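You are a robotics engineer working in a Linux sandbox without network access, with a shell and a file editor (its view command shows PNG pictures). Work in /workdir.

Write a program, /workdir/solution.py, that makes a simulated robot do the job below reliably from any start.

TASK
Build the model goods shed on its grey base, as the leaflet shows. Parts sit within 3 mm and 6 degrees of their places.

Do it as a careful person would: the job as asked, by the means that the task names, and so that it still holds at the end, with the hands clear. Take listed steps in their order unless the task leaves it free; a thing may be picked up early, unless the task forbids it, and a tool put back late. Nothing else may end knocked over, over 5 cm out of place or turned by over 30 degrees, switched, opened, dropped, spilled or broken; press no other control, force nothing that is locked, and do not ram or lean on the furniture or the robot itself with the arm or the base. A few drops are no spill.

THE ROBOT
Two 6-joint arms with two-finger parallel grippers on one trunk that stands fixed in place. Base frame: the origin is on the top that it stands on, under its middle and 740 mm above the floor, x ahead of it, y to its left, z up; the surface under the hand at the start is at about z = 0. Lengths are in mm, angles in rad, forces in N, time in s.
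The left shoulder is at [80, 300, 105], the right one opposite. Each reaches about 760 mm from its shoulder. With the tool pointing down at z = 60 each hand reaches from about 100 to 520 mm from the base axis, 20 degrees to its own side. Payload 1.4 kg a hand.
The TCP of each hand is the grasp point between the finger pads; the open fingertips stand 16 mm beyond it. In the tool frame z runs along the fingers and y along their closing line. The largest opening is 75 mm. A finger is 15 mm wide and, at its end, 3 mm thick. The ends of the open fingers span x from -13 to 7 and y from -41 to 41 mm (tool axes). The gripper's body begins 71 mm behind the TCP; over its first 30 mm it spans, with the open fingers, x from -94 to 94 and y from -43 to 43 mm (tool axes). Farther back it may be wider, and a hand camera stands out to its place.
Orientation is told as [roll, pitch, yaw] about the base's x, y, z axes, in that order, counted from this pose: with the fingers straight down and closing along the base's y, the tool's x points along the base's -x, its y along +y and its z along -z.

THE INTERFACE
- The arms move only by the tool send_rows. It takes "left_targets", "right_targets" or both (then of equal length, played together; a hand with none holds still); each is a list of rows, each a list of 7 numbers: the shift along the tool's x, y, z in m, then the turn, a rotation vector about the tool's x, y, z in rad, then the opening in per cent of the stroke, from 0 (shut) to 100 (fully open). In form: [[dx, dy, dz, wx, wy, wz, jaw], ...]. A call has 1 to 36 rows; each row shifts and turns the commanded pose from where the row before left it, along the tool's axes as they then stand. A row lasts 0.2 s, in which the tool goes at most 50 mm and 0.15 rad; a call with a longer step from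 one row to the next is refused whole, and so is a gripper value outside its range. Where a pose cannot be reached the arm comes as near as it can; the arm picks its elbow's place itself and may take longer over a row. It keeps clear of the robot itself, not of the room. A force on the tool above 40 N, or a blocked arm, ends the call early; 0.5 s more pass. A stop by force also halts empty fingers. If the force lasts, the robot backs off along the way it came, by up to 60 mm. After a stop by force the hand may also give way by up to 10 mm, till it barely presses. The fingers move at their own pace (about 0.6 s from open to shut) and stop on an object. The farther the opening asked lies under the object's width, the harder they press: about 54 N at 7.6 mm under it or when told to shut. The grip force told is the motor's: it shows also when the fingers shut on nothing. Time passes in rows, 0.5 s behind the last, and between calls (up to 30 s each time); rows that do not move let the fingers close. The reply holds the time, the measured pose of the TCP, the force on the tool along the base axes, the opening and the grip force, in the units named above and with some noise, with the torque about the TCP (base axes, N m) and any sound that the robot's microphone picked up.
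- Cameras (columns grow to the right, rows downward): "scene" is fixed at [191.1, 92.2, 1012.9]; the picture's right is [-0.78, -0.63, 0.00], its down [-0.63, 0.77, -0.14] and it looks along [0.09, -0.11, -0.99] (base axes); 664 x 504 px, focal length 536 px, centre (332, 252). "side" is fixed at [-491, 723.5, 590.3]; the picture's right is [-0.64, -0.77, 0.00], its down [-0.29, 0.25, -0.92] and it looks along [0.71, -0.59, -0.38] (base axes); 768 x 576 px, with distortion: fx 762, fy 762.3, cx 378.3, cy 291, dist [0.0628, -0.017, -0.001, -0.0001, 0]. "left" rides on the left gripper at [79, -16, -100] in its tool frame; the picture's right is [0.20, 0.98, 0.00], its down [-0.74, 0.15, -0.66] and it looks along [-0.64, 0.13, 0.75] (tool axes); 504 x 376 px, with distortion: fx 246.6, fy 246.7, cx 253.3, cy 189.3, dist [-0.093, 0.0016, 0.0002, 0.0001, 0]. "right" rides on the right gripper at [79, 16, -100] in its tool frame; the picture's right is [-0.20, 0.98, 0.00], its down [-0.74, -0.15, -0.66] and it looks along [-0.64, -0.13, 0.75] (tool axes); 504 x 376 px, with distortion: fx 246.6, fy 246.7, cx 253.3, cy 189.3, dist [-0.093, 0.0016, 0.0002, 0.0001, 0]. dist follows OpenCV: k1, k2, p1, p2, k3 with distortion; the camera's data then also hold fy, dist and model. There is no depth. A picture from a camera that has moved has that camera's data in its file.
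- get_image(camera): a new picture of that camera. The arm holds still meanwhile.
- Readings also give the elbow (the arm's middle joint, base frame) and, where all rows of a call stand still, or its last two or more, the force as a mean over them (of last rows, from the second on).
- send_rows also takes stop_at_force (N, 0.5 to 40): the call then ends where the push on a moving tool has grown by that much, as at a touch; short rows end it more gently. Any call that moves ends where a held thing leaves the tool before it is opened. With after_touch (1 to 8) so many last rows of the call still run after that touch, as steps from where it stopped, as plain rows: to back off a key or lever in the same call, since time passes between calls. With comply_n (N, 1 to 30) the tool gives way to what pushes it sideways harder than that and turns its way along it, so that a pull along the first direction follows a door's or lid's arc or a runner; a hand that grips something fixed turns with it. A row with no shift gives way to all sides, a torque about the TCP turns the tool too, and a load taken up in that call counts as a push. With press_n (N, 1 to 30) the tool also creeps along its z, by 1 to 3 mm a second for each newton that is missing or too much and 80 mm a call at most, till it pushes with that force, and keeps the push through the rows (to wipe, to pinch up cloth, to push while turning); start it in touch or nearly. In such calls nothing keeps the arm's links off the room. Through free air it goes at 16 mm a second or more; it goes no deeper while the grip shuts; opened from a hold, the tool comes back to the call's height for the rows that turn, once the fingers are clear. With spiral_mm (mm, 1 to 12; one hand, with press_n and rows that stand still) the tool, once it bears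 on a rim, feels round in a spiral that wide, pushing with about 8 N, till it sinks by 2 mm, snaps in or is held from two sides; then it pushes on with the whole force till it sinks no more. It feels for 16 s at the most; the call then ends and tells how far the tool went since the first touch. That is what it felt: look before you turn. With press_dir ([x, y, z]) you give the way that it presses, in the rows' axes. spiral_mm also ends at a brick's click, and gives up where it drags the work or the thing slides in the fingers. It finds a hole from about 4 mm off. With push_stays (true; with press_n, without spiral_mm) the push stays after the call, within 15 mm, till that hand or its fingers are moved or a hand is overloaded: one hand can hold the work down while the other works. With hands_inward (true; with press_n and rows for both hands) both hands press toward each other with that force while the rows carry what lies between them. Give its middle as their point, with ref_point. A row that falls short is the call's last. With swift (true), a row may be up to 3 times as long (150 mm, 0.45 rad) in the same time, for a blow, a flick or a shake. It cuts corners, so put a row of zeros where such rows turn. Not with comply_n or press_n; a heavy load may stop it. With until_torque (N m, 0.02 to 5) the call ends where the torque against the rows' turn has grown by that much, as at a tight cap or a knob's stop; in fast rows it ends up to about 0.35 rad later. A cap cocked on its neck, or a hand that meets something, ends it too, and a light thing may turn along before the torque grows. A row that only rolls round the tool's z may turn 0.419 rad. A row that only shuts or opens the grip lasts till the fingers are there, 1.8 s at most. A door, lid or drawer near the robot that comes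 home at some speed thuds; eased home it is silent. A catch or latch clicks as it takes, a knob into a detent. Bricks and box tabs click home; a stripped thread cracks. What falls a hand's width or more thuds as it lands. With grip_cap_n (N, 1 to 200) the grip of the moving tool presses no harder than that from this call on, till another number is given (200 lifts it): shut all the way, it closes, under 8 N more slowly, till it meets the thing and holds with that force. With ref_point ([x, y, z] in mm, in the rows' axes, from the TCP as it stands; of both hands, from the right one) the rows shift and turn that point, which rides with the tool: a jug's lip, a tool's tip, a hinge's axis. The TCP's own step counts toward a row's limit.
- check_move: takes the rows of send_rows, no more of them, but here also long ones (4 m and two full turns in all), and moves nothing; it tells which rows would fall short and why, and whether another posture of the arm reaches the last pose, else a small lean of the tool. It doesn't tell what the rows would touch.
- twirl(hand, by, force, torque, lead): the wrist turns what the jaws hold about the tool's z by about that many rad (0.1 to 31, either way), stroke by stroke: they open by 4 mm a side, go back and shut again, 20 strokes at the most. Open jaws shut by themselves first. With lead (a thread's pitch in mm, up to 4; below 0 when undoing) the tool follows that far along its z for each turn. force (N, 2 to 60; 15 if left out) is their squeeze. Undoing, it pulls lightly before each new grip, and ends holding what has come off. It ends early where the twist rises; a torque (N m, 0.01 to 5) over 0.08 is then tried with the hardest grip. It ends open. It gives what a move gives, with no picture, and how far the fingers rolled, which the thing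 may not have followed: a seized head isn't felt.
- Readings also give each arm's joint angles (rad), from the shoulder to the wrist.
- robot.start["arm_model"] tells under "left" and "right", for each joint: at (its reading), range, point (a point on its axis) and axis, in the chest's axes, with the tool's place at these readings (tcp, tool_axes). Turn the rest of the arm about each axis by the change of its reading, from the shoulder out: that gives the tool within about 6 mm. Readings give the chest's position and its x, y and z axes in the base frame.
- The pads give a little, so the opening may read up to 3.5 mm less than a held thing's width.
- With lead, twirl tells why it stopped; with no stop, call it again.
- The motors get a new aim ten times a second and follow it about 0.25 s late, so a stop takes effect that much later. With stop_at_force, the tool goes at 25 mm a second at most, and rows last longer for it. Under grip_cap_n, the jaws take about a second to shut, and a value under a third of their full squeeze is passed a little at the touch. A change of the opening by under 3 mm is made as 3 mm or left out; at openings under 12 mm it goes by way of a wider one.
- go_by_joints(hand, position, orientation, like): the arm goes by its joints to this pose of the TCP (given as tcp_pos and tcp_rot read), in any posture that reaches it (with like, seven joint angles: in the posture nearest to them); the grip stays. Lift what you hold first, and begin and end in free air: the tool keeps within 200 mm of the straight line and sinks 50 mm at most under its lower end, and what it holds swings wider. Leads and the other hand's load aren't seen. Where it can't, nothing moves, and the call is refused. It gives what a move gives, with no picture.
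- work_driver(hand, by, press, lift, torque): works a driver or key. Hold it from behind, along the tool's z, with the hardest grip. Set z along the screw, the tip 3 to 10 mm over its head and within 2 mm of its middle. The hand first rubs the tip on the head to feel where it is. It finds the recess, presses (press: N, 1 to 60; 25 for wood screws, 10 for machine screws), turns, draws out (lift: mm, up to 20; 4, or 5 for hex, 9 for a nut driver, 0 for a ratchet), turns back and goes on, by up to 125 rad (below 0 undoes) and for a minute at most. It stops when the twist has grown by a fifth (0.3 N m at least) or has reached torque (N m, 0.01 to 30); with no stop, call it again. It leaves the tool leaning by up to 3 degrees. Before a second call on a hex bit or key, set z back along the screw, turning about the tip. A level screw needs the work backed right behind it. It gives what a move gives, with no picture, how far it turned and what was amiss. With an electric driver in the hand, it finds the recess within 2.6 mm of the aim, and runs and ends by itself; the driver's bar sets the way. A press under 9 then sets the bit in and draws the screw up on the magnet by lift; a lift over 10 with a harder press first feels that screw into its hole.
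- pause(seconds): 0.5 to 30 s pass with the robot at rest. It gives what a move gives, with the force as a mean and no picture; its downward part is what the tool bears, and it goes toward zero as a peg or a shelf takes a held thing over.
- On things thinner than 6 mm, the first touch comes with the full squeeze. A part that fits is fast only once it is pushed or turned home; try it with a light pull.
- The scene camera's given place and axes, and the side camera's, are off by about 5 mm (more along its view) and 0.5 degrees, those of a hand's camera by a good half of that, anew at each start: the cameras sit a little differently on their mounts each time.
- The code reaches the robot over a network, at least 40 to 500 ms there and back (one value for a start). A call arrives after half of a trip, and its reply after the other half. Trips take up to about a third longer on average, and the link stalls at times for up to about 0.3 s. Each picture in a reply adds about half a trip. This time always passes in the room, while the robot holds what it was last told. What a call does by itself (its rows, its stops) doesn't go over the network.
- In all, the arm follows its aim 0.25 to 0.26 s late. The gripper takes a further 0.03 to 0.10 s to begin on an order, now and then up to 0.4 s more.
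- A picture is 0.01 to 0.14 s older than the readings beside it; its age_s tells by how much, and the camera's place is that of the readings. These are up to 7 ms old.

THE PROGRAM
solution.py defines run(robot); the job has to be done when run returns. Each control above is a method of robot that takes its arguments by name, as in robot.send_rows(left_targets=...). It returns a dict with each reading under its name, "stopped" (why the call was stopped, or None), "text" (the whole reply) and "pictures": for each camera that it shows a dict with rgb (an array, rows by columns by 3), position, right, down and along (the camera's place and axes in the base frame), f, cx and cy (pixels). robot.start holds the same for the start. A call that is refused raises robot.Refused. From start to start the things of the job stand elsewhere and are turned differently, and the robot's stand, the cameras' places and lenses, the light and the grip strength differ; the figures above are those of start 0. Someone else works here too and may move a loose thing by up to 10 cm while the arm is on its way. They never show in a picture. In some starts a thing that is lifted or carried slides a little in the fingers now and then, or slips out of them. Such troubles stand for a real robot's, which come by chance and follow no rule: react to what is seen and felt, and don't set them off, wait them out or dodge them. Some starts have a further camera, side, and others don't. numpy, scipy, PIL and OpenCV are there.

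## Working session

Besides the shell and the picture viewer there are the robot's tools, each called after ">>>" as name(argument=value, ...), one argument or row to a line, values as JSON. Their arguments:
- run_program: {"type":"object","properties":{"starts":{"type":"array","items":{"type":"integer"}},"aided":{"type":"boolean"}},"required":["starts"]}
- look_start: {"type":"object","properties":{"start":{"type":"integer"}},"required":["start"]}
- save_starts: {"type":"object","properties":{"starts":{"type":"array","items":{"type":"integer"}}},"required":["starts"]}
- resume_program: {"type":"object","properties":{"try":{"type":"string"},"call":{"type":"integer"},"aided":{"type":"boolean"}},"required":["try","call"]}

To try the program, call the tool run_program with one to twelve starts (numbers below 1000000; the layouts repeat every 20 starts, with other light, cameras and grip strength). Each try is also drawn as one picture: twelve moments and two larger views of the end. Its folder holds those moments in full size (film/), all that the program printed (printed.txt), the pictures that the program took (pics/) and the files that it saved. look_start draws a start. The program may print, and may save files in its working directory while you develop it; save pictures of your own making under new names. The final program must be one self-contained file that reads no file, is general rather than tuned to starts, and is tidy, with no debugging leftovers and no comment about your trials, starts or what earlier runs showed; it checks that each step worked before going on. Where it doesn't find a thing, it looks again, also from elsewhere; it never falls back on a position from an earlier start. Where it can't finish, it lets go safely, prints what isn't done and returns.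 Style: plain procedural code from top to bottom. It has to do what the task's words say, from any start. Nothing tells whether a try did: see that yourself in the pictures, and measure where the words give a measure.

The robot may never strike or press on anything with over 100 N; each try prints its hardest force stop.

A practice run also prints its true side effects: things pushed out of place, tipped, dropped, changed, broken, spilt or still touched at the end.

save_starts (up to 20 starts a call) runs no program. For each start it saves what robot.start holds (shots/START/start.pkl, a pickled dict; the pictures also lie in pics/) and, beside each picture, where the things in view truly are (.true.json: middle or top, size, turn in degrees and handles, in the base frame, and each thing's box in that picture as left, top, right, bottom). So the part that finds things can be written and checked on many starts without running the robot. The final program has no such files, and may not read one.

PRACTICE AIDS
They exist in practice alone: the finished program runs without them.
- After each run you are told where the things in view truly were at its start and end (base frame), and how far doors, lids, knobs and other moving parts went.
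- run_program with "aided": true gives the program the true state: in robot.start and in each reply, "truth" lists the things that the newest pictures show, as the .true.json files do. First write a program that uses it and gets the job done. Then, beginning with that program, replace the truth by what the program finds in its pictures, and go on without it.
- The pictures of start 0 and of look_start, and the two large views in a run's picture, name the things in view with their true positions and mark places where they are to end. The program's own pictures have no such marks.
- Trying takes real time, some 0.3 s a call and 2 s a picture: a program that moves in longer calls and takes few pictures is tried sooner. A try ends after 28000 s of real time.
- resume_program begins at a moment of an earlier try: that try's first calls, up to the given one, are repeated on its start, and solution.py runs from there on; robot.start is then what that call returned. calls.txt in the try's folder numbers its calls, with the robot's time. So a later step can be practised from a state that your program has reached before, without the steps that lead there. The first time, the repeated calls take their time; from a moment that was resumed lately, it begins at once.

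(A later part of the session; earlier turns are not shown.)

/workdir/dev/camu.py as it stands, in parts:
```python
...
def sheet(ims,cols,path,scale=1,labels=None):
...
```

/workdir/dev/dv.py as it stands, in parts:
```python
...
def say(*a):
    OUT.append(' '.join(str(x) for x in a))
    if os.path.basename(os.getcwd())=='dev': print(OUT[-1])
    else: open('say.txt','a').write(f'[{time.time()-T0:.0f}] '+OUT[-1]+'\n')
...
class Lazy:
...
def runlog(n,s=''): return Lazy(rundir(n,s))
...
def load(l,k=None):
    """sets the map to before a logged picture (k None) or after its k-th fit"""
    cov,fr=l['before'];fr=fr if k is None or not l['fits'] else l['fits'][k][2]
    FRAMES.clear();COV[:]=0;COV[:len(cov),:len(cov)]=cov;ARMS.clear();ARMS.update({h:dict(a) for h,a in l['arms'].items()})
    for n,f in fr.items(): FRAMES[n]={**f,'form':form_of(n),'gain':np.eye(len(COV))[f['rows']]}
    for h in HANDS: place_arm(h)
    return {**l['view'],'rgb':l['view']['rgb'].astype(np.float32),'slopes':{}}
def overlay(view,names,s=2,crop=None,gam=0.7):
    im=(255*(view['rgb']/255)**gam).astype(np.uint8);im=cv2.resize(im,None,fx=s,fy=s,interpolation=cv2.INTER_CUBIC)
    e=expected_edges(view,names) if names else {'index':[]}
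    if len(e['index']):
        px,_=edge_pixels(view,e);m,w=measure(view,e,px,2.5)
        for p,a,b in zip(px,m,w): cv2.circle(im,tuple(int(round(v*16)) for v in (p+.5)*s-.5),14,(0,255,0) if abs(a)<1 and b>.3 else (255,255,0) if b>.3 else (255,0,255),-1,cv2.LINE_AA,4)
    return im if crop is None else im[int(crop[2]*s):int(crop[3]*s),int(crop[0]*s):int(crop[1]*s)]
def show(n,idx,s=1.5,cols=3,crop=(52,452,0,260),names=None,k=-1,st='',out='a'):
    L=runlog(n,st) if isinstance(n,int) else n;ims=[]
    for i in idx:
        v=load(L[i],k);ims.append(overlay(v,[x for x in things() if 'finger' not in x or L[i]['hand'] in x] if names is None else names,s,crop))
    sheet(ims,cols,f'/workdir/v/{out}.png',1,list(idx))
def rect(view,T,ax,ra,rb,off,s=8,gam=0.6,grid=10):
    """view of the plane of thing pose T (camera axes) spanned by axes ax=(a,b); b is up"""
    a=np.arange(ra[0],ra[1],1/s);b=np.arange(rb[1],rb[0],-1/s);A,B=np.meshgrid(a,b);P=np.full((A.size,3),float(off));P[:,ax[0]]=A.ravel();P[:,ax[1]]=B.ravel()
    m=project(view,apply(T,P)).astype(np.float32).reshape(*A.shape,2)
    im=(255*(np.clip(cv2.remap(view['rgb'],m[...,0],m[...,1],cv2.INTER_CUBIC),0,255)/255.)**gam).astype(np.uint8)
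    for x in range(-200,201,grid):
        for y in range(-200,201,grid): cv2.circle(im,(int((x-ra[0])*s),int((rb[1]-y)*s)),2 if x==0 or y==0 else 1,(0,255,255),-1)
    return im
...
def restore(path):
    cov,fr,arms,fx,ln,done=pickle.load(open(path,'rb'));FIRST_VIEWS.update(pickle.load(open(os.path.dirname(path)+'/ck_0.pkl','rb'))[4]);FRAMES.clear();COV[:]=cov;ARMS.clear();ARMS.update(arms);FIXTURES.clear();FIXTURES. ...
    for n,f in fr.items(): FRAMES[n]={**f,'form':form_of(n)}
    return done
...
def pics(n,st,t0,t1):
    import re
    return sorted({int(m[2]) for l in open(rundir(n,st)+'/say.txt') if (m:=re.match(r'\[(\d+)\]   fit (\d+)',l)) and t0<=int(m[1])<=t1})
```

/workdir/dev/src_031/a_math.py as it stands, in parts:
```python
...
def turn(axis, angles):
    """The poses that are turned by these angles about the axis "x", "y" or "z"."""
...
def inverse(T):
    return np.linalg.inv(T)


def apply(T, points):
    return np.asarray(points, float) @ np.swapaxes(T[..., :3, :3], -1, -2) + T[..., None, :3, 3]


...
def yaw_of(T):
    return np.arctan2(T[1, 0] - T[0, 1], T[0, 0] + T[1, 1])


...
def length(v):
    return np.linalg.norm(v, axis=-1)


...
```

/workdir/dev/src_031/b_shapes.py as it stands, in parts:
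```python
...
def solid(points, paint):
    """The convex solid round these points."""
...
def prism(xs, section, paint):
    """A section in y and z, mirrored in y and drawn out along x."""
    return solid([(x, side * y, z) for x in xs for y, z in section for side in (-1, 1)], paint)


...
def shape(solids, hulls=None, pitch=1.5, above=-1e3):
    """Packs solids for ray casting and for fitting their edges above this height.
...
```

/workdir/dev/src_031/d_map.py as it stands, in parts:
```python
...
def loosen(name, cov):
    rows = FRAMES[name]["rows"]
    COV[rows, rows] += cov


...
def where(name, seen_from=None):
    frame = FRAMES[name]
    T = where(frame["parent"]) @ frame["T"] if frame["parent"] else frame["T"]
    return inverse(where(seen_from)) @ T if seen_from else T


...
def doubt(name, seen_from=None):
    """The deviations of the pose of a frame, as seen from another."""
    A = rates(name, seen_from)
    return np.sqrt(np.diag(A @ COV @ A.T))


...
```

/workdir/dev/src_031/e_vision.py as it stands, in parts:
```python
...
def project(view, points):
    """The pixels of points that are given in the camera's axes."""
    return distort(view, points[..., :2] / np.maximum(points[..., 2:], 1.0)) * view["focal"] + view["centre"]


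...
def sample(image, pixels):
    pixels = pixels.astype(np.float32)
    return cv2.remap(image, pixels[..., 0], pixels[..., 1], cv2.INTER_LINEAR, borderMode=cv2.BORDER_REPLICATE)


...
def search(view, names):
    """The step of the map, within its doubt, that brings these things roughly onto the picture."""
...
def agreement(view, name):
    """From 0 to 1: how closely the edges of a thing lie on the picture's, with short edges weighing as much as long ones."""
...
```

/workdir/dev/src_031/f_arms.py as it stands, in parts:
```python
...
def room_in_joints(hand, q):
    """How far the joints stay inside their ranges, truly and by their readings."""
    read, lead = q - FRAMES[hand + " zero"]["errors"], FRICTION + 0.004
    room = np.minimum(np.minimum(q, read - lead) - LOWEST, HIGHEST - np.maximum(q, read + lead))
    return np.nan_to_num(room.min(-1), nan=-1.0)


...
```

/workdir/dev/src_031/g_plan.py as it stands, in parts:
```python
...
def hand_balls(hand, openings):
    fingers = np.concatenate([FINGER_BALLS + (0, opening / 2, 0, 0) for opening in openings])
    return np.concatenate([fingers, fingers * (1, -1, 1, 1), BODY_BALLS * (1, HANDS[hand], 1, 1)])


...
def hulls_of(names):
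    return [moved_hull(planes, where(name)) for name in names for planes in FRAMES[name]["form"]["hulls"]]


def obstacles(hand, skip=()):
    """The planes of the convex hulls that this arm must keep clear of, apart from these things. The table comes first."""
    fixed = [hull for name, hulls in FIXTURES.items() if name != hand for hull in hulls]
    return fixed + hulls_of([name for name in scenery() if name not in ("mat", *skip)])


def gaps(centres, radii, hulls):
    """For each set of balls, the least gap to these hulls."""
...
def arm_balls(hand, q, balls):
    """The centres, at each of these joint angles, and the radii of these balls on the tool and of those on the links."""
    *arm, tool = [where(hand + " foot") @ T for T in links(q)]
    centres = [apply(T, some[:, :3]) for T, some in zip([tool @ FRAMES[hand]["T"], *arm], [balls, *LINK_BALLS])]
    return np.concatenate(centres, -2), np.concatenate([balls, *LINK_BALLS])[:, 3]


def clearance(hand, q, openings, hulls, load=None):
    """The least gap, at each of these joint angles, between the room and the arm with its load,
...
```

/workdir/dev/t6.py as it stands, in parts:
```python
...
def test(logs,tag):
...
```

View /workdir/v/a.png

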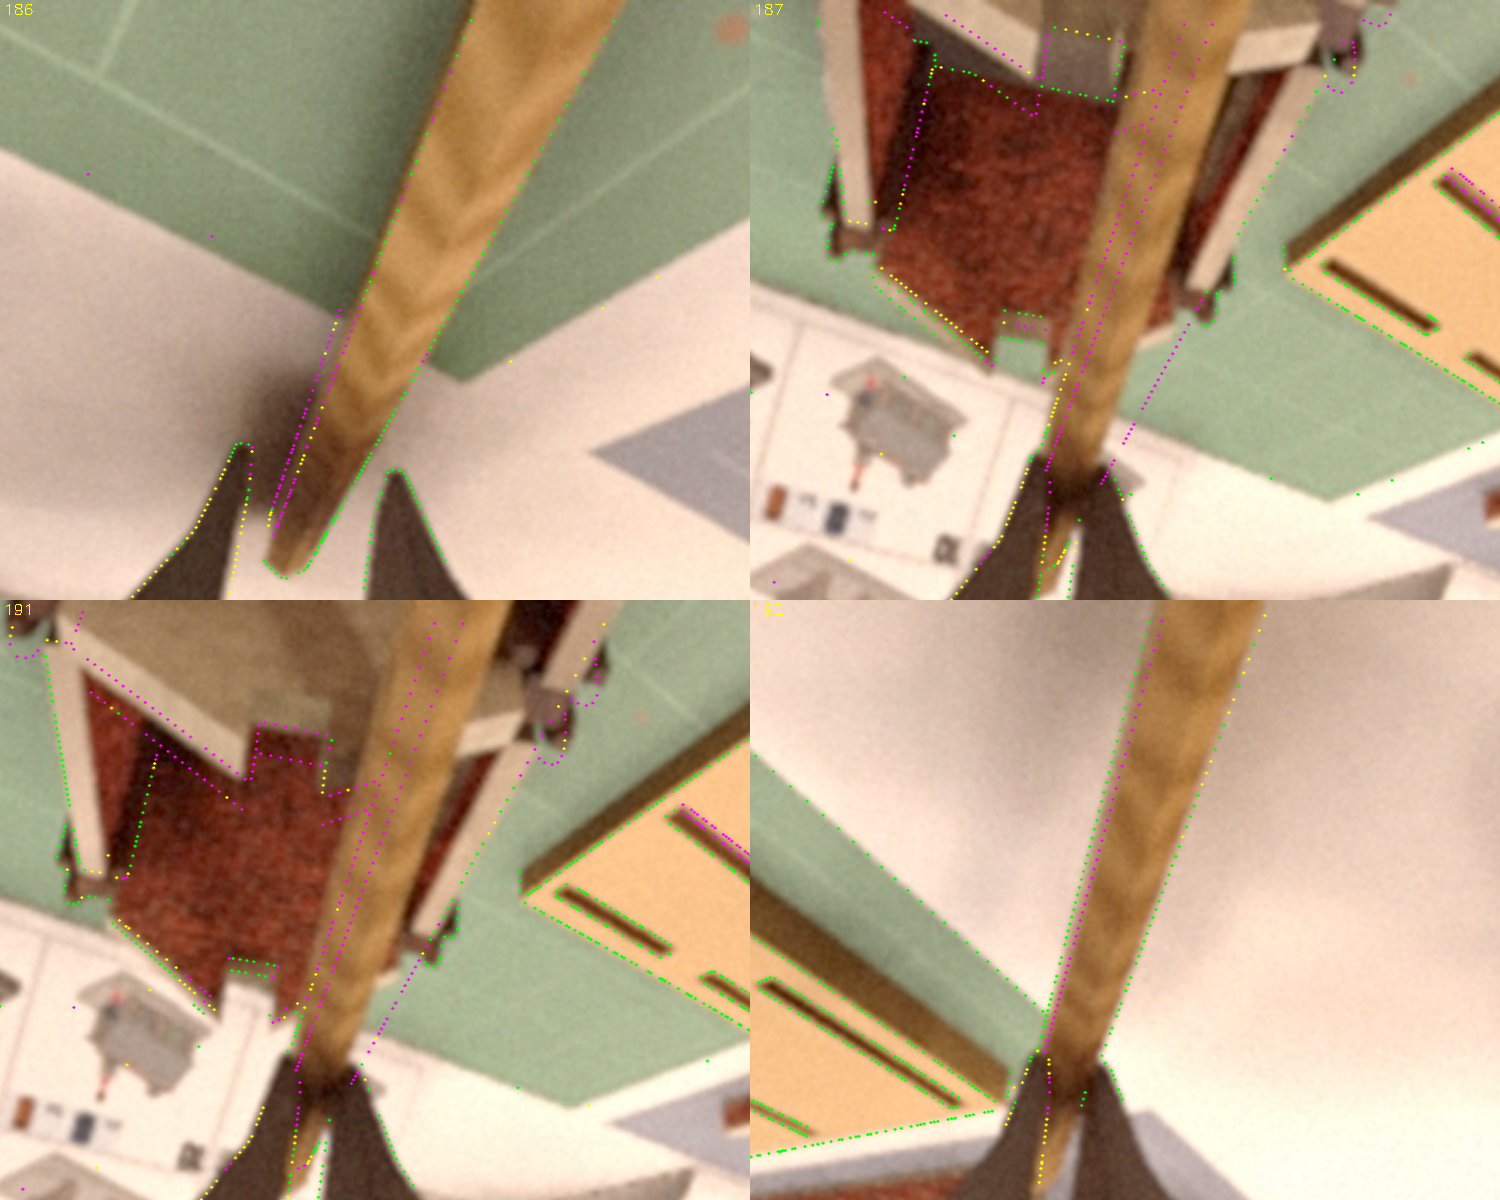

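```bash
cd /workdir/dev; cat > t41.py <<'E'
import glob,re,sys,numpy as np,collections
D=collections.defaultdict(list)
for d in [d for r in sys.argv[1:] for d in sorted(glob.glob(f'/workdir/runs/{r}*'))]:
    cur=None
    for l in open(d+'/say.txt'):
        if m:=re.search(r'\] STEP (\w+)',l): cur=m[1]
        if m:=re.search(r'^\[(\d+)\] +(grip shares|NOTE slid) \[([^]]*)\] \[([^]]*)\]',l):
            s=np.array(m[3].split(),float);D[cur].append((s[0],s.max(),m[2]!='grip shares'))
            if m[2]!='grip shares': print(d[-9:],m[1],cur,s,np.array(m[4].split(),float))
for k,v in D.items():
    v=np.array(v);print(k,len(v),'unslid pct',np.percentile(v[:,0],[5,15,30,50,90]).round(2),'best<0.3',(v[:,1]<0.3).sum(),'best<0.45',(v[:,1]<0.45).sum(),'slid',int(v[:,2].sum()))
E
python t41.py 031
```

```text
start2013 616 partition [0.52 0.51 0.54 0.5  0.51 0.46] [ 0.44  0.07  1.11  0.05 -2.4   0.13]
start2013 629 partition [0.5  0.7  0.75 0.74 0.73 0.69] [ 1.5  -0.01  2.86 -0.01 -4.17  0.06]
start2013 891 window [0.41 0.44 0.44 0.44 0.45 0.28] [ 1.67  0.04  5.85 -0.02  2.22  0.05]
start2030 679 plain [0.7  0.73 0.8  0.57 0.39] [-0.58  0.01 -0.32 -0.01 -1.78  0.11]
start2030 1025 roof [0.58 0.6  0.61 0.61 0.61 0.61] [-0.51 -0.09 -0.05 -0.    2.11  0.11]
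start2030 1360 pot [0.58 0.18 0.66 0.56 0.28] [ 2.71  0.    7.6   0.    0.21 -0.  ]
start2045 336 post [0.64 0.67 0.57 0.52] [-0.41  0.03  2.88 -0.08  2.76  0.02]
start2045 347 post [0.65 0.68 0.5  0.45] [ 0.11 -0.   -0.97  0.03 -2.96  0.01]
start2045 700 plain [0.74 0.86 0.81 0.8  0.45 0.4 ] [-1.91  0.06 -2.66  0.1  -1.23  0.14]
start2045 1067 window [0.4  0.52 0.54 0.49 0.46] [ 1.67  0.01  3.85 -0.06  0.21 -0.01]
start2045 1387 beam [0.06 0.3  0.27 0.18 0.08 0.05] [  1.78  -0.09   4.86  -0.14 -12.2   -0.33]
start2045 1684 chimney [0.28 0.59 0.59 0.57 0.57 0.56] [ 1.24 -0.01  5.36  0.08 -3.81 -0.04]
start2046 248 post [0.7  0.74 0.51 0.47] [-0.47  0.02  1.46 -0.03  3.56  0.02]
start2046 340 post [0.77 0.83 0.58 0.53] [-0.56  0.05  1.49 -0.05  3.87  0.02]
start2046 345 post [0.73 0.84 0.38] [ 0.18  0.01 -1.28  0.06 -3.75 -0.02]
start2046 351 post [0.67 0.78 0.79 0.79 0.74] [-0.39  0.01  3.67 -0.03  2.16 -0.03]
start2046 493 gable [0.37 0.66 0.64 0.68 0.66 0.62] [ 0.53  0.01  3.4   0.01 -4.75  0.09]
start2046 764 window [0.48 0.48 0.47 0.36 0.23] [ 0.9   0.03  1.86 -0.09 -1.13  0.17]
start2046 1567 pot [ 0.   -0.22 -0.22 -0.22  0.31 -0.22] [ 3.01  0.    8.21 -0.   -0.75 -0.  ]
post 110 unslid pct [0.65 0.7  0.74 0.8  0.87] best<0.3 0 best<0.45 0 slid 6
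partition 19 unslid pct [0.52 0.68 0.71 0.74 0.88] best<0.3 0 best<0.45 0 slid 2
gable 32 unslid pct [0.59 0.7  0.74 0.78 0.85] best<0.3 0 best<0.45 0 slid 1
plain 47 unslid pct [0.21 0.76 0.81 0.86 0.94] best<0.3 3 best<0.45 3 slid 2
window 104 unslid pct [0.06 0.54 0.58 0.61 0.69] best<0.3 6 best<0.45 6 slid 3
door 16 unslid pct [0.38 0.54 0.57 0.59 0.76] best<0.3 1 best<0.45 1 slid 0
beam 39 unslid pct [0.12 0.25 0.38 0.47 0.67] best<0.3 6 best<0.45 16 slid 1
roof 21 unslid pct [0.71 0.71 0.72 0.73 0.76] best<0.3 0 best<0.45 0 slid 1
chimney 12 unslid pct [0.48 0.68 0.72 0.74 0.89] best<0.3 0 best<0.45 0 slid 1
vent 10 unslid pct [0.46 0.59 0.66 0.76 0.85] best<0.3 0 best<0.45 1 slid 0
barrel 11 unslid pct [0.   0.16 0.36 0.62 0.75] best<0.3 2 best<0.45 4 slid 0
pot 14 unslid pct [0.   0.04 0.12 0.48 0.64] best<0.3 4 best<0.45 7 slid 2
```

```bash
cd /workdir/dev; cat > t42.py <<'E'
import glob,re,sys,numpy as np,collections
def cases(runs,test):
  for d in [d for r in runs for d in sorted(glob.glob(f'/workdir/runs/{r}*'))]:
    cur=None
    for l in open(d+'/say.txt'):
        if m:=re.search(r'\] STEP (\w+(?: \d)?) (left|right)',l): cur=m[1]
        if m:=re.search(r'\]   fit (\d+)',l): n=int(m[1])
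        if m:=re.search(r'^\[(\d+)\] +(grip shares|NOTE slid) \[([^]]*)\] \[([^]]*)\]',l):
            s=np.array(m[3].split(),float)
            if test(cur,s,m[2]!='grip shares'): yield d,int(m[1]),n,cur,s
if __name__=='__main__':
    for d,t,n,cur,s in cases(sys.argv[1:],lambda c,s,sl:s.max()<0.35): print(d[-9:],t,n,cur,s)
E
python t42.py 031
```

```text
start2013 780 95 plain [ 0.   -0.22 -0.22 -0.22]
start2013 822 102 window 1 [ 0.   -0.22 -0.22 -0.22]
start2030 698 91 plain [ 0.   -0.22 -0.22]
start2030 755 98 window 1 [ 0.   -0.22 -0.22]
start2030 904 119 beam [ 0.31  0.06 -0.07]
start2030 909 120 beam [ 0.29  0.09  0.18  0.14  0.09 -0.07]
start2030 1280 166 barrel [0.33 0.18 0.04]
start2045 913 129 plain [ 0.   -0.22 -0.22 -0.22]
start2045 966 137 window 1 [ 0.   -0.22 -0.22 -0.22 -0.22]
start2045 1292 182 window 2 [ 0.   -0.22 -0.22 -0.22]
start2045 1333 187 beam [ 0.14 -0.04 -0.07  0.05  0.    0.03]
start2045 1341 188 beam [ 0.09 -0.04  0.01  0.05 -0.    0.02]
start2045 1350 189 beam [ 0.12 -0.01  0.04  0.03  0.02  0.04]
start2045 1361 190 beam [ 0.17 -0.01  0.09  0.05  0.03  0.02]
start2045 1369 191 beam [ 0.13  0.04  0.1   0.03  0.02 -0.01]
start2045 1387 192 beam [0.06 0.3  0.27 0.18 0.08 0.05]
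start2045 1938 260 pot [ 0.    0.24 -0.22 -0.22 -0.22 -0.22]
start2046 681 90 window 1 [ 0.   -0.22 -0.22 -0.22]
start2046 738 97 door [ 0.   -0.22 -0.22 -0.22]
start2046 974 133 window 2 [ 0.   -0.22 -0.22 -0.22]
start2046 1143 166 beam [0.31 0.22 0.2  0.06 0.02 0.08]
start2046 1487 208 barrel [ 0.   -0.22 -0.22 -0.22 -0.22 -0.22]
start2046 1493 209 barrel [ 0.   -0.22 -0.22 -0.22 -0.22 -0.22]
start2046 1567 219 pot [ 0.   -0.22 -0.22 -0.22  0.31 -0.22]
start2046 1675 230 pot [ 0.04  0.2  -0.07 -0.11 -0.03 -0.08]
start2046 1680 231 pot [ 0.12 -0.07  0.08  0.2  -0.   -0.  ]
start2046 1686 232 pot [ 0.08  0.27 -0.2  -0.2  -0.2  -0.2 ]
```

```bash
cd /workdir/dev; cat > t40.py <<'E'
from dv import *
from t42 import cases
ims=[];lab=[]
for d,t,n,cur,s in list(cases(['031'],lambda c,s,sl:c=='beam' and 0.28<s.max()))[::3][:12]:
    L=Lazy(d);v=load(L[n+1] if 0 else L[n]);ims.append(overlay(v,['beam'],2.2,(130,370,0,200)));lab.append(f'{d[-4:]} {n} {s[0]}')
sheet(ims,4,'/workdir/v/a.png',1,lab)
E
OMP_NUM_THREADS=1 python t40.py
```

```text
(no output)
```

View /workdir/v/a.png

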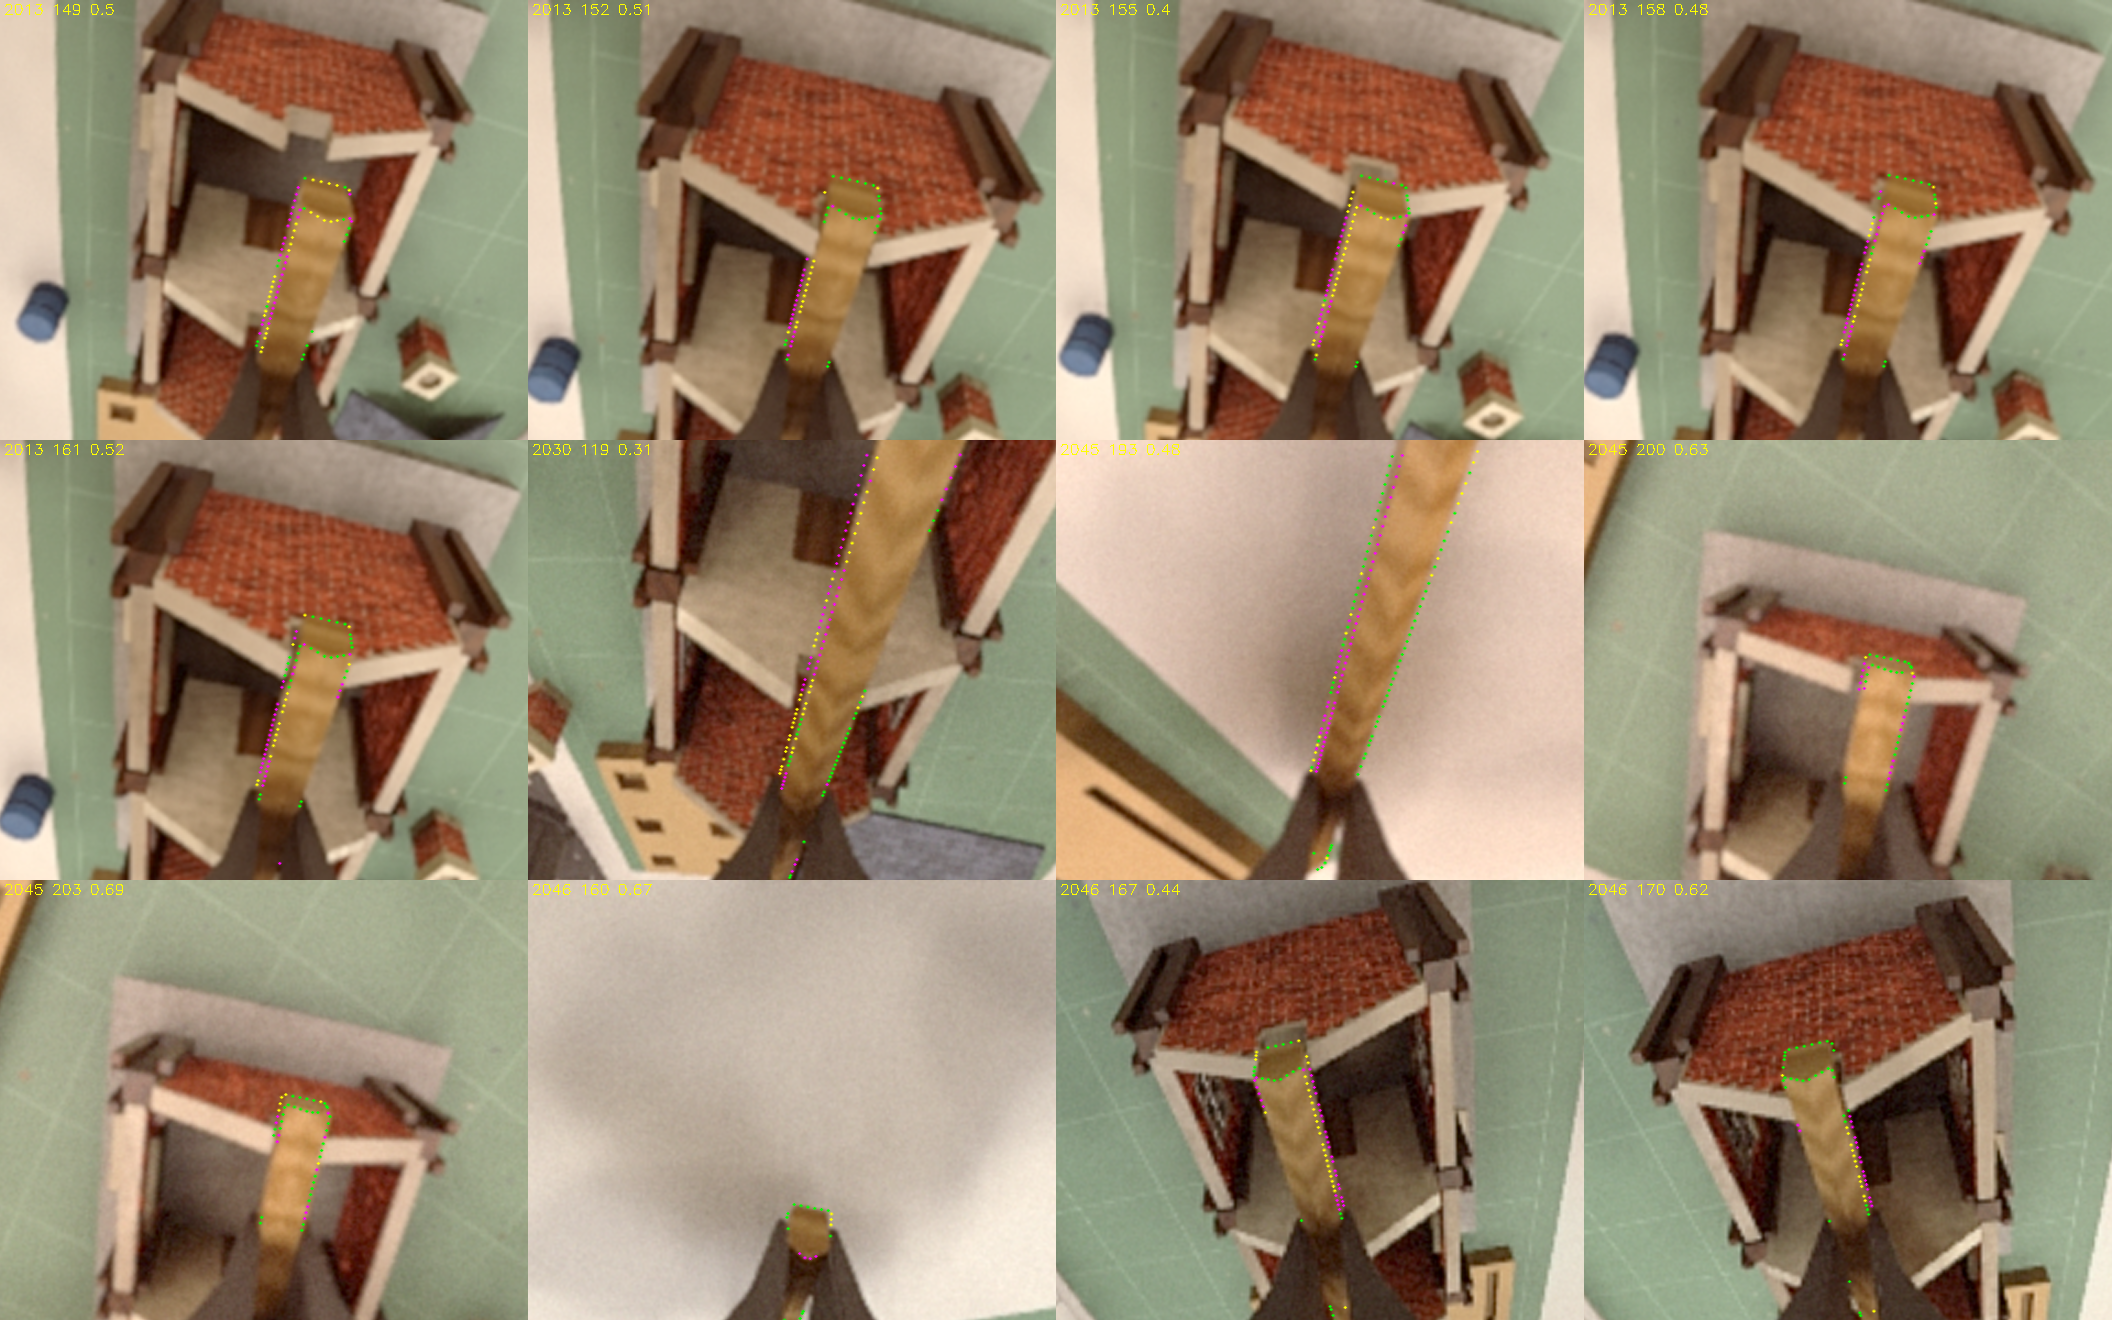

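```bash
cd /workdir/dev; cat > t40.py <<'E'
from dv import *
ims=[];lab=[]
for st,n,x in (('2013',149,1),('2013',161,1),('2046',170,1),('2046',167,1),('2046',160,1)):
    L=runlog(31,st);v=load(L[n]);T=where('beam',v['camera'])
    e=1 if length(apply(T,[(76,0,0)])[0])<length(apply(T,[(-76,0,0)])[0]) else -1
    for e in (1,-1):
        p=project(v,apply(T,[(76*e,0,7)]))[0]
        if 10<p[1]<170: ims.append(rect(v,T,(1,2),(-12,12),(-6,20),76*e,16,grid=5));lab.append(f'{st} {n} {e}')
print([i.shape for i in ims])
sheet(ims,5,'/workdir/v/a.png',1,lab)
for st,n in (('2013',149),('2030',119),('2045',193),('2046',170)):
    L=runlog(31,st);v=load(L[n]);T=where('beam',v['camera']);s=np.sign(inverse(T)[1,3])
    xs=np.arange(-70,70,3.);P=np.c_[xs,0*xs,0*xs];ok=(project(v,apply(T,P))[:,1]<140)&(project(v,apply(T,P))[:,1]>5)
    print(st,n,[sample(v['rgb'],project(v,apply(T,P[ok]+o))[None])[0].mean(0).round() for o in ((0,-2.5*s,13),(0,2.5*s,13),(0,5*s,8),(0,5*s,5),(0,5*s,2))])
E
OMP_NUM_THREADS=1 python t40.py
```

```text
[(416, 384, 3), (416, 384, 3), (416, 384, 3), (416, 384, 3), (416, 384, 3)]
2013 149 [array([138.,  90.,  40.], dtype=float32), array([133.,  85.,  34.], dtype=float32), array([132.,  91.,  50.], dtype=float32), array([129.,  91.,  53.], dtype=float32), array([124.,  89.,  55.], dtype=float32)]
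2030 119 [array([119.,  76.,  33.], dtype=float32), array([124.,  77.,  30.], dtype=float32), array([109.,  70.,  38.], dtype=float32), array([93., 58., 32.], dtype=float32), array([83., 50., 28.], dtype=float32)]
2045 193 [array([141.,  85.,  37.], dtype=float32), array([129.,  77.,  34.], dtype=float32), array([130.,  89.,  55.], dtype=float32), array([129.,  91.,  60.], dtype=float32), array([129.,  95.,  66.], dtype=float32)]
2046 170 [array([118.,  81.,  39.], dtype=float32), array([125.,  85.,  42.], dtype=float32), array([98., 65., 35.], dtype=float32), array([86., 58., 32.], dtype=float32), array([66., 41., 23.], dtype=float32)]
```

View /workdir/v/a.png

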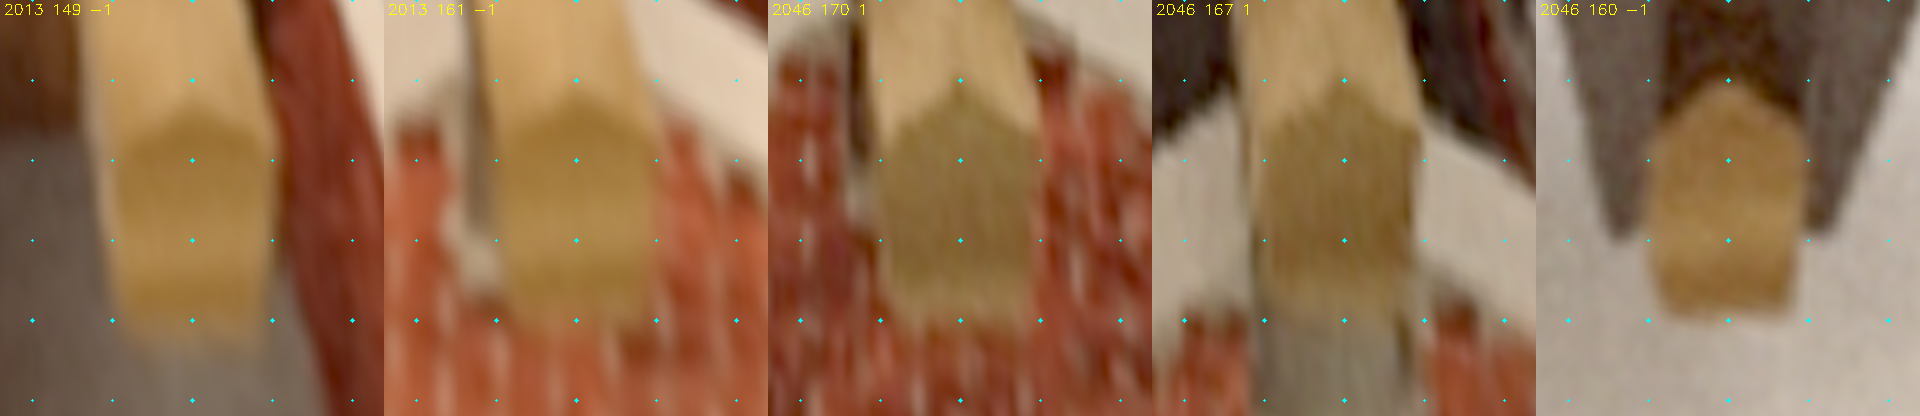

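```bash
cd /workdir/dev; cat > t40.py <<'E'
import dv
from dv import *
from t42 import cases
dv.say=lambda *a:None
C=list(cases(['031'],lambda c,s,sl:c=='beam' and 0.28<s.max()))[::2]
import re
T=[]
for d in sorted(glob.glob('/workdir/runs/031*')):
    for l in open(d+'/say.txt'):
        if m:=re.search(r"\]   fit (\d+) .*'beam': \((\d+)",l):
            if int(m[2])>30 and (d,int(m[1])) not in T: T.append((d,int(m[1])))
T=[(d,n) for d,n in T if not any(a['held'] for a in Lazy(d)[n]['arms'].values())][::3]
print(len(C),len(T))
k=PAINT_NAMES.index('beam')
for sec,side in ((((5,0),(5,11.4),(0,15)),(52,24,5)),(((4.1,0),(5,4),(5,11.4),(0,15)),(52,24,5)),(((4.1,0),(5,4),(5,11.4),(0,15)),(80,45,15)),(((4.1,0),(5,4),(5,11.4),(0,15)),(100,60,22)),(((4.1,0),(4.9,11.4),(0,15)),(100,60,22))):
    PAINT_COLOURS[k,1]=side;FORMS['beam']=shape([prism((-76,76),sec,'beam')]);r=[];r2=[]
    for d,t,n,cur,s in C:
        l=Lazy(d)[n];v=load(l);v.pop('n');loosen(l['hand']+' grip',CREEP);dv._fit(v,['beam']);r.append(agreement(v,'beam'))
    for d,n in T:
        l=Lazy(d)[n];v=load(l,-1);loosen('beam',0.2*UNSETTLED);sh=dv._fit(v,['beam']);r2.append((agreement(v,'beam'),*sh['beam']))
    print(sec,side,np.percentile(r,[10,50,90]).round(2),np.percentile(r2,[10,50,90],axis=0).round(2).T.tolist())
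E
OMP_NUM_THREADS=1 python t40.py
```

```text
17 48Traceback (most recent call last):
  File "/workdir/dev/t40.py", line 18, in <module>
    l=Lazy(d)[n];v=load(l);v.pop('n');loosen(l['hand']+' grip',CREEP);dv._fit(v,['beam']);r.append(agreement(v,'beam'))
                           ~~~~~^^^^^
KeyError: 'n'
```

```bash
cd /workdir/dev; sed -i "s/v.pop('n');//" t40.py; OMP_NUM_THREADS=1 python t40.py
```

```text
17 48
((5, 0), (5, 11.4), (0, 15)) (52, 24, 5) [0.38 0.48 0.69] [[0.52, 0.85, 0.93], [41.8, 103.5, 168.3], [0.54, 0.88, 0.98]]
((4.1, 0), (5, 4), (5, 11.4), (0, 15)) (52, 24, 5) [0.47 0.62 0.79] [[0.6, 0.86, 0.95], [41.4, 97.0, 166.3], [0.6, 0.91, 0.98]]
((4.1, 0), (5, 4), (5, 11.4), (0, 15)) (80, 45, 15) [0.49 0.65 0.79] [[0.63, 0.89, 0.96], [40.0, 116.5, 171.9], [0.6, 0.93, 0.98]]
((4.1, 0), (5, 4), (5, 11.4), (0, 15)) (100, 60, 22) [0.48 0.68 0.76] [[0.61, 0.88, 0.96], [39.7, 118.0, 169.1], [0.57, 0.9, 0.98]]
((4.1, 0), (4.9, 11.4), (0, 15)) (100, 60, 22) [0.55 0.67 0.74] [[0.65, 0.9, 0.96], [41.7, 112.5, 166.0], [0.59, 0.91, 0.98]]
```

```bash
cd /workdir; grep -n -e 'CHECKPOINT 13' runs/031_start2046/say.txt; awk -F'[][]' '$2>=985 && $2<=1150' runs/031_start2046/say.txt | grep -v -e '  fit' -e 'grip shares' -e ' route .*True' -e 'pass_through.*True' -e viewpoint -e plan_move| sed 's/  */ /g; s/\] \[[^]]*\]$/]/' | cut -c1-140
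```

```text
1303:[1002] CHECKPOINT 13 clock 1007.0
[986] share post 6 0.75
[986] spot post 6 -> True 0.1s
[986] inspect post 6 -> True 5.1s
[986] locate post 6 -> True 5.1s
[986] seated? post 6 True [ 0.04 0.01 0.28 0.05 -0.04 0.16]
[986] build_step post 6 -> True 5.1s
[986] NOTE recheck gable 2 False [-0.42 -0.19 0.34 -0.07 0.03 -0.17]
[987] way None [20. 73.] -0.2 0
[994] way None [71. 22.] -0.6 0
[1001] share gable 2 0.61
[1001] spot gable 2 -> True 0.1s
[1001] inspect gable 2 -> True 15.3s
[1001] locate gable 2 -> True 15.3s
[1001] seated? gable 2 True [-0.1 0.02 0.34 -0.04 0.02 -0.12]
[1001] build_step gable 2 -> True 15.3s
[1002] CHECKPOINT 13 clock 1007.0
[1002] seated? beam True [ 225.22 -249.46 -97.49 -0.13 -0.05 -85.35]
[1007] STEP beam left 0.0 tilt 20 [-72.62 0. 20.19] 10 0.5 None [162.41 71.11 0. ] 0
[1010] way None [20. 2.] -0.4 0
[1014] approach 23 [ 3.05 4.74 3.36 -0.84 0.68 -0.4 ]
[1016] approach 23 [-4.09 -0.2 -1.49 -0.02 -0.5 -0.04]
[1018] approach 23 [-3.73 -0.29 -1.39 -0.01 -0.41 -0.04]
[1018] approach 0 [ 3.94 -0.29 20.13 -0.01 -0.41 -0.04]
[1020] approach 0 [ 3.64 -0.8 5.92 -0.22 1.09 0.25]
[1022] approach 0 [ 4.68 -0.09 5.17 -0.33 0.98 0.32]
[1024] approach 0 [ 4.28 0.01 5.18 -0.32 0.94 0.34]
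[1026] approach 0 [ 4.89 1.31 3.86 -0.53 0.74 0.2 ]
[1028] opening 24.8 10
[1030] take left beam -> False 23.1s
[1031] way None [ 0. 26.] -0.2 0
[1035] share beam 0.81
[1035] spot beam -> True 0.1s
[1035] inspect beam -> True 5.0s
[1035] locate beam -> True 5.0s
[1035] seated? beam True [ 224.61 -249. -97.47 -0.13 -0.05 -85. ]
[1041] STEP beam left 0.0 tilt 40 [-76.68 0. 17.84] 10 0.51 None [440.75 -69.34 0. ] 0
[1044] way None [24. 4.] -0.5 0
[1048] approach 25 [-7.09 0.22 -5.84 0.74 -1.22 -0.4 ]
[1050] approach 25 [-4.17 0.26 -1.83 0.28 -0.73 -0.26]
[1052] approach 25 [-4.26 0.08 -1.88 0.29 -0.75 -0.24]
[1052] approach 0 [11.69 -0.08 17.64 0.29 -0.75 -0.24]
[1053] approach 0 [-5.35 -2.16 1.86 0.34 -1.73 -0.48]
[1055] approach 0 [-5.36 -2.16 1.93 0.34 -1.76 -0.46]
[1056] approach 0 [-5.35 -2.16 1.93 0.34 -1.75 -0.47]
[1058] approach 0 [-5.34 -2.19 1.94 0.33 -1.66 -0.48]
[1059] opening 25.0 10
[1061] take left beam -> False 20.5s
[1062] way None [ 6. 21.] -0.1 0
[1067] share beam 0.91
[1067] spot beam -> True 0.1s
[1067] inspect beam -> True 6.1s
[1067] locate beam -> True 6.1s
[1067] seated? beam True [ 225.59 -249.58 -97.21 -0.12 -0.03 -85.3 ]
[1072] STEP beam left 0.0 tilt 20 [-72.62 0. 20.19] 10 0.5 None [183.55 76.53 0. ] 0
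[1074] way None [18. 2.] -0.7 0
[1079] approach 23 [-2.36 -0.89 -4.94 0.63 -0.24 -0.07]
[1081] approach 23 [-1.75 -0.53 -3.64 0.27 -0.07 -0.22]
[1081] approach 0 [ 6.03 -0.65 17.81 0.27 -0.07 -0.22]
[1083] approach 0 [-0.37 -0.19 -2.5 0.02 0.29 -0.05]
[1085] approach 0 [-0.22 -0.21 -2.2 -0.04 0.05 -0.08]
[1088] opening 8.8 10
[1088] grip [ 0.07 -0. -1.78 -0. 0.1 0. ]
[1091] take left beam -> True 19.8s
[1093] carry beam [12. 19.] 0.5 61
[1101] seen True [ -0.15 -10.02 25.38 0.48 0.45 0.37] 26.0 [2.22 2.66 0.63] grip [-0.03 0.01 -1.94 -0.05 0.08 -0.21]
[1105] seen True [-0.35 -0.03 12.78 -0.05 -0.03 0.07] 12.8 [2.23 2.66 0.68] grip [-0.07 -0. -1.92 -0.05 0.06 -0.26]
[1107] lowered, by readings [-1.15 0.94 -0.13 0.18 0.3 -0.05] 0.3 [0. 0.] 0
[1108] seen True [-1.1 1.02 -0.48 0.19 0.2 -0.04] -0.2 [2.23 2.66 0.72] grip [-0.06 0. -1.86 -0.06 0.06 -0.26]
[1108] TAPS beam 1
[1108] insert left beam -> True 16.8s
[1112] share beam 0.89
[1112] spot beam -> True 0.1s
[1112] seated? beam True [-116.26 -149.7 -98.47 0.63 -0.05 50.27]
[1112] STEP beam right 0.5 tilt 10 [28.34 -0. 20.79] 10 0.55 base [-10. 0. 98.] 0
[1113] way None [10. 71.] -1.0 0
[1118] way None [72. 13.] 0.2 0
[1125] approach 22 [ 6.85 -0.32 0.89 -0.49 -0. 1.01]
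[1127] approach 22 [-0.85 1.95 1.19 -0.46 0.28 -0.16]
[1127] approach 0 [ 3.15 2.41 23.25 -0.46 0.28 -0.16]
[1129] approach 0 [-0.64 0.29 1.32 -0.24 0.12 -0.08]
[1132] opening 8.6 10
[1132] grip [-0.62 0.01 1.58 -0. 0.13 -0. ]
[1135] take right beam -> True 23.2s
[1136] carry beam [25. 29.] -0.5 3
[1143] seen True [-0.67 -1.6 42.02 -0.11 0.08 0.28] 42.1 [0.37 0.29 0.47] grip [-0.69 -0.01 1.53 0.02 0.14 0.04]
[1147] seen True [-0.6 -0.29 17.49 -0.13 -0.04 -0.11] 17.6 [0.36 0.23 0.52] grip [-0.74 -0.03 1.45 0.04 0.14 0.16]
```

```bash
cd /workdir/dev; cat > t40.py <<'E'
from dv import *
import dv
restore('/workdir/runs/031_start2046/ck_13.pkl');FX=dict(FIXTURES)
L=runlog(31,'2046');idx=pics(31,'2046',1013,1087)
for i in idx:
    v=load(L[i]);a=ARMS['left'];H=hulls_of(['leaflet']);c,r=arm_balls('left',a['q'],hand_balls('left',[a['opening']]))
    g=np.array([gaps(c[k:k+1],r[k:k+1],H) for k in range(len(r))])
    print(i,'read',a['read'].round(2),'aim-read',(a['aim']-a['read']).round(3),where('left')[:3,3].round(), 'room',room_in_joints('left',a['q']).round(3),'leaf',g.min().round(1),apply(inverse(where('left')),c[g.argmin()][None])[0].round(),r[g.argmin()],'all',clearance('left',a['q'],[a['opening']],obstacles('left',['beam'])).round(1))
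print(where('beam')[:3,3],yaw_of(where('beam'))/DEG, where('leaflet')[:3,3],yaw_of(where('leaflet'))/DEG,doubt('leaflet'),FRAMES['leaflet']['sure'])
E
OMP_NUM_THREADS=1 python t40.py; ls ../runs/031_start2046/film | head -30
```

```text
137 read [-0.26  0.62  1.32  0.85  0.11  0.38] aim-read [ 0.01  0.03  0.02 -0.01  0.01  0.01] [511. 180.  47.] room 0.672 leaf 5.2 [ -3. -14.  14.] 2.0 all 5.2
138 read [-0.25  0.62  1.34  0.85  0.11  0.39] aim-read [0.01 0.02 0.01 0.01 0.01 0.01] [506. 184.  40.] room 0.672 leaf 5.9 [ -3. -15.  14.] 2.0 all 5.9
139 read [-0.25  0.62  1.34  0.85  0.11  0.39] aim-read [ 0.01  0.03 -0.03  0.02  0.01  0.01] [507. 184.  41.] room 0.674 leaf 5.9 [ -3. -14.  14.] 2.0 all 5.9
140 read [-0.25  0.62  1.4   0.76  0.12  0.39] aim-read [ 0.01  0.04  0.01 -0.    0.01  0.01] [511. 185.  27.] room 0.757 leaf -4.7 [ -3. -14.  14.] 2.0 all -4.7
141 read [-0.26  0.63  1.38  0.77  0.11  0.39] aim-read [-0.01  0.04 -0.02  0.02 -0.01  0.01] [512. 184.  27.] room 0.752 leaf -6.0 [ -3. -14.  14.] 2.0 all -6.0
142 read [-0.26  0.63  1.38  0.77  0.11  0.39] aim-read [-0.01  0.04 -0.02  0.02 -0.01  0.01] [512. 184.  27.] room 0.751 leaf -5.7 [ -3. -14.  14.] 2.0 all -5.7
143 read [-0.26  0.64  1.37  0.78  0.11  0.38] aim-read [-0.01  0.04 -0.01  0.01 -0.   -0.01] [513. 183.  26.] room 0.746 leaf -7.2 [ -3. -14.  13.] 2.0 all -7.2
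144 read [-0.26  0.64  1.37  0.78  0.11  0.38] aim-read [-0.01  0.04  0.02  0.01  0.01 -0.01] [513. 183.  25.] room 0.745 leaf -7.0 [ -3. -14.  13.] 2.0 all -7.0
145 read [-0.05  0.8   0.79  1.26 -0.48 -0.95] aim-read [ 0.01  0.04 -0.02  0.02 -0.01 -0.01] [557. 227. 107.] room 0.266 leaf 26.6 [-72.  25. -80.] 22.0 all 24.8
146 read [-0.32  0.38  1.84  0.29  0.27  0.38] aim-read [-0.01  0.02  0.01 -0.01  0.01  0.01] [502. 183.  34.] room 1.193 leaf 4.8 [ -3. -15.  14.] 2.0 all 4.8
147 read [-0.31  0.36  1.84  0.29  0.26  0.38] aim-read [ 0.01 -0.02  0.02 -0.02 -0.01 -0.01] [504. 183.  40.] room 1.191 leaf 6.5 [ -3. -15.  14.] 2.0 all 6.5
148 read [-0.31  0.36  1.84  0.29  0.26  0.38] aim-read [ 0.01 -0.03  0.02 -0.02 -0.01 -0.01] [503. 183.  39.] room 1.189 leaf 6.6 [ -3. -15.  13.] 2.0 all 6.6
149 read [-0.31  0.39  1.89  0.22  0.25  0.37] aim-read [ 0.01  0.03  0.02 -0.05 -0.01 -0.01] [500. 185.  15.] room 1.14 leaf -2.3 [ -3. -15.  14.] 2.0 all -2.3
150 read [-0.31  0.39  1.89  0.22  0.25  0.38] aim-read [ 0.01  0.03  0.03 -0.06  0.02  0.01] [500. 185.  16.] room 1.141 leaf -1.7 [ -3. -15.  14.] 2.0 all -1.7
151 read [-0.31  0.39  1.89  0.22  0.25  0.38] aim-read [ 0.01  0.03  0.03 -0.06  0.02  0.01] [500. 185.  16.] room 1.141 leaf -1.6 [ -3. -15.  14.] 2.0 all -1.6
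152 read [-0.31  0.39  1.89  0.22  0.25  0.38] aim-read [ 0.01  0.03  0.03 -0.06  0.02  0.01] [500. 185.  16.] room 1.138 leaf -1.7 [ -3. -15.  14.] 2.0 all -1.7
153 read [-0.31  0.39  1.9   0.21  0.25  0.38] aim-read [ 0.01  0.03  0.03 -0.06  0.02  0.01] [500. 185.  16.] room 1.133 leaf -1.6 [ -3. -15.  13.] 2.0 all -1.6
154 read [-0.06  0.72  1.    1.3  -0.39 -1.92] aim-read [ 0.01  0.03 -0.02  0.02 -0.01 -0.01] [549. 240.  88.] room 0.084 leaf 18.6 [-46.  46. -40.] 8.895927601809955 all 18.6
155 read [-0.26  0.64  1.33  0.85  0.12  0.38] aim-read [ 0.01  0.03  0.01 -0.01 -0.01 -0.01] [509. 185.  38.] room 0.672 leaf 2.3 [ -3. -14.  13.] 2.0 all 2.3
156 read [-0.25  0.63  1.33  0.85  0.12  0.38] aim-read [ 0.01 -0.03 -0.02  0.01 -0.01 -0.01] [509. 185.  39.] room 0.674 leaf 3.0 [ -3. -14.  14.] 2.0 all 3.0
157 read [-0.25  0.64  1.39  0.76  0.12  0.38] aim-read [ 0.01  0.03  0.01 -0.01 -0.01  0.01] [510. 184.  18.] room 0.759 leaf -5.9 [  1. -14.  14.] 2.0 all -5.9
158 read [-0.25  0.65  1.39  0.77  0.11  0.38] aim-read [ 0.01  0.03 -0.02  0.01 -0.01  0.01] [510. 184.  18.] room 0.752 leaf -5.9 [ -3. -14.  14.] 2.0 all -5.9
[582.03 190.72   0.27] 5.2239221804030045 [504.89 -42.16   0.  ] -2.3794853200974373 [6.   6.   0.3  0.   0.   0.07] False
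00_0s.png
01_84s.png
02_141s.png
03_246s.png
04_348s.png
05_541s.png
06_758s.png
07_1108s.png
08_1298s.png
09_1600s.png
10_1844s.png
11_2045s.png
```

```bash
cd /workdir/dev; cat > t40.py <<'E'
from dv import *
import dv
FORMS['leaflet']=shape([solid(apply(turn("y", 30 * DEG), list(itertools.product((0, 1), (-211,211), (0,303)))), 'paper')],pitch=3)
L=runlog(31,'2046')
show(L,[145,154,140,149],1.9,2,None,names=['leaflet','beam'])
E
OMP_NUM_THREADS=1 python t40.py
```

```text
(no output)
```

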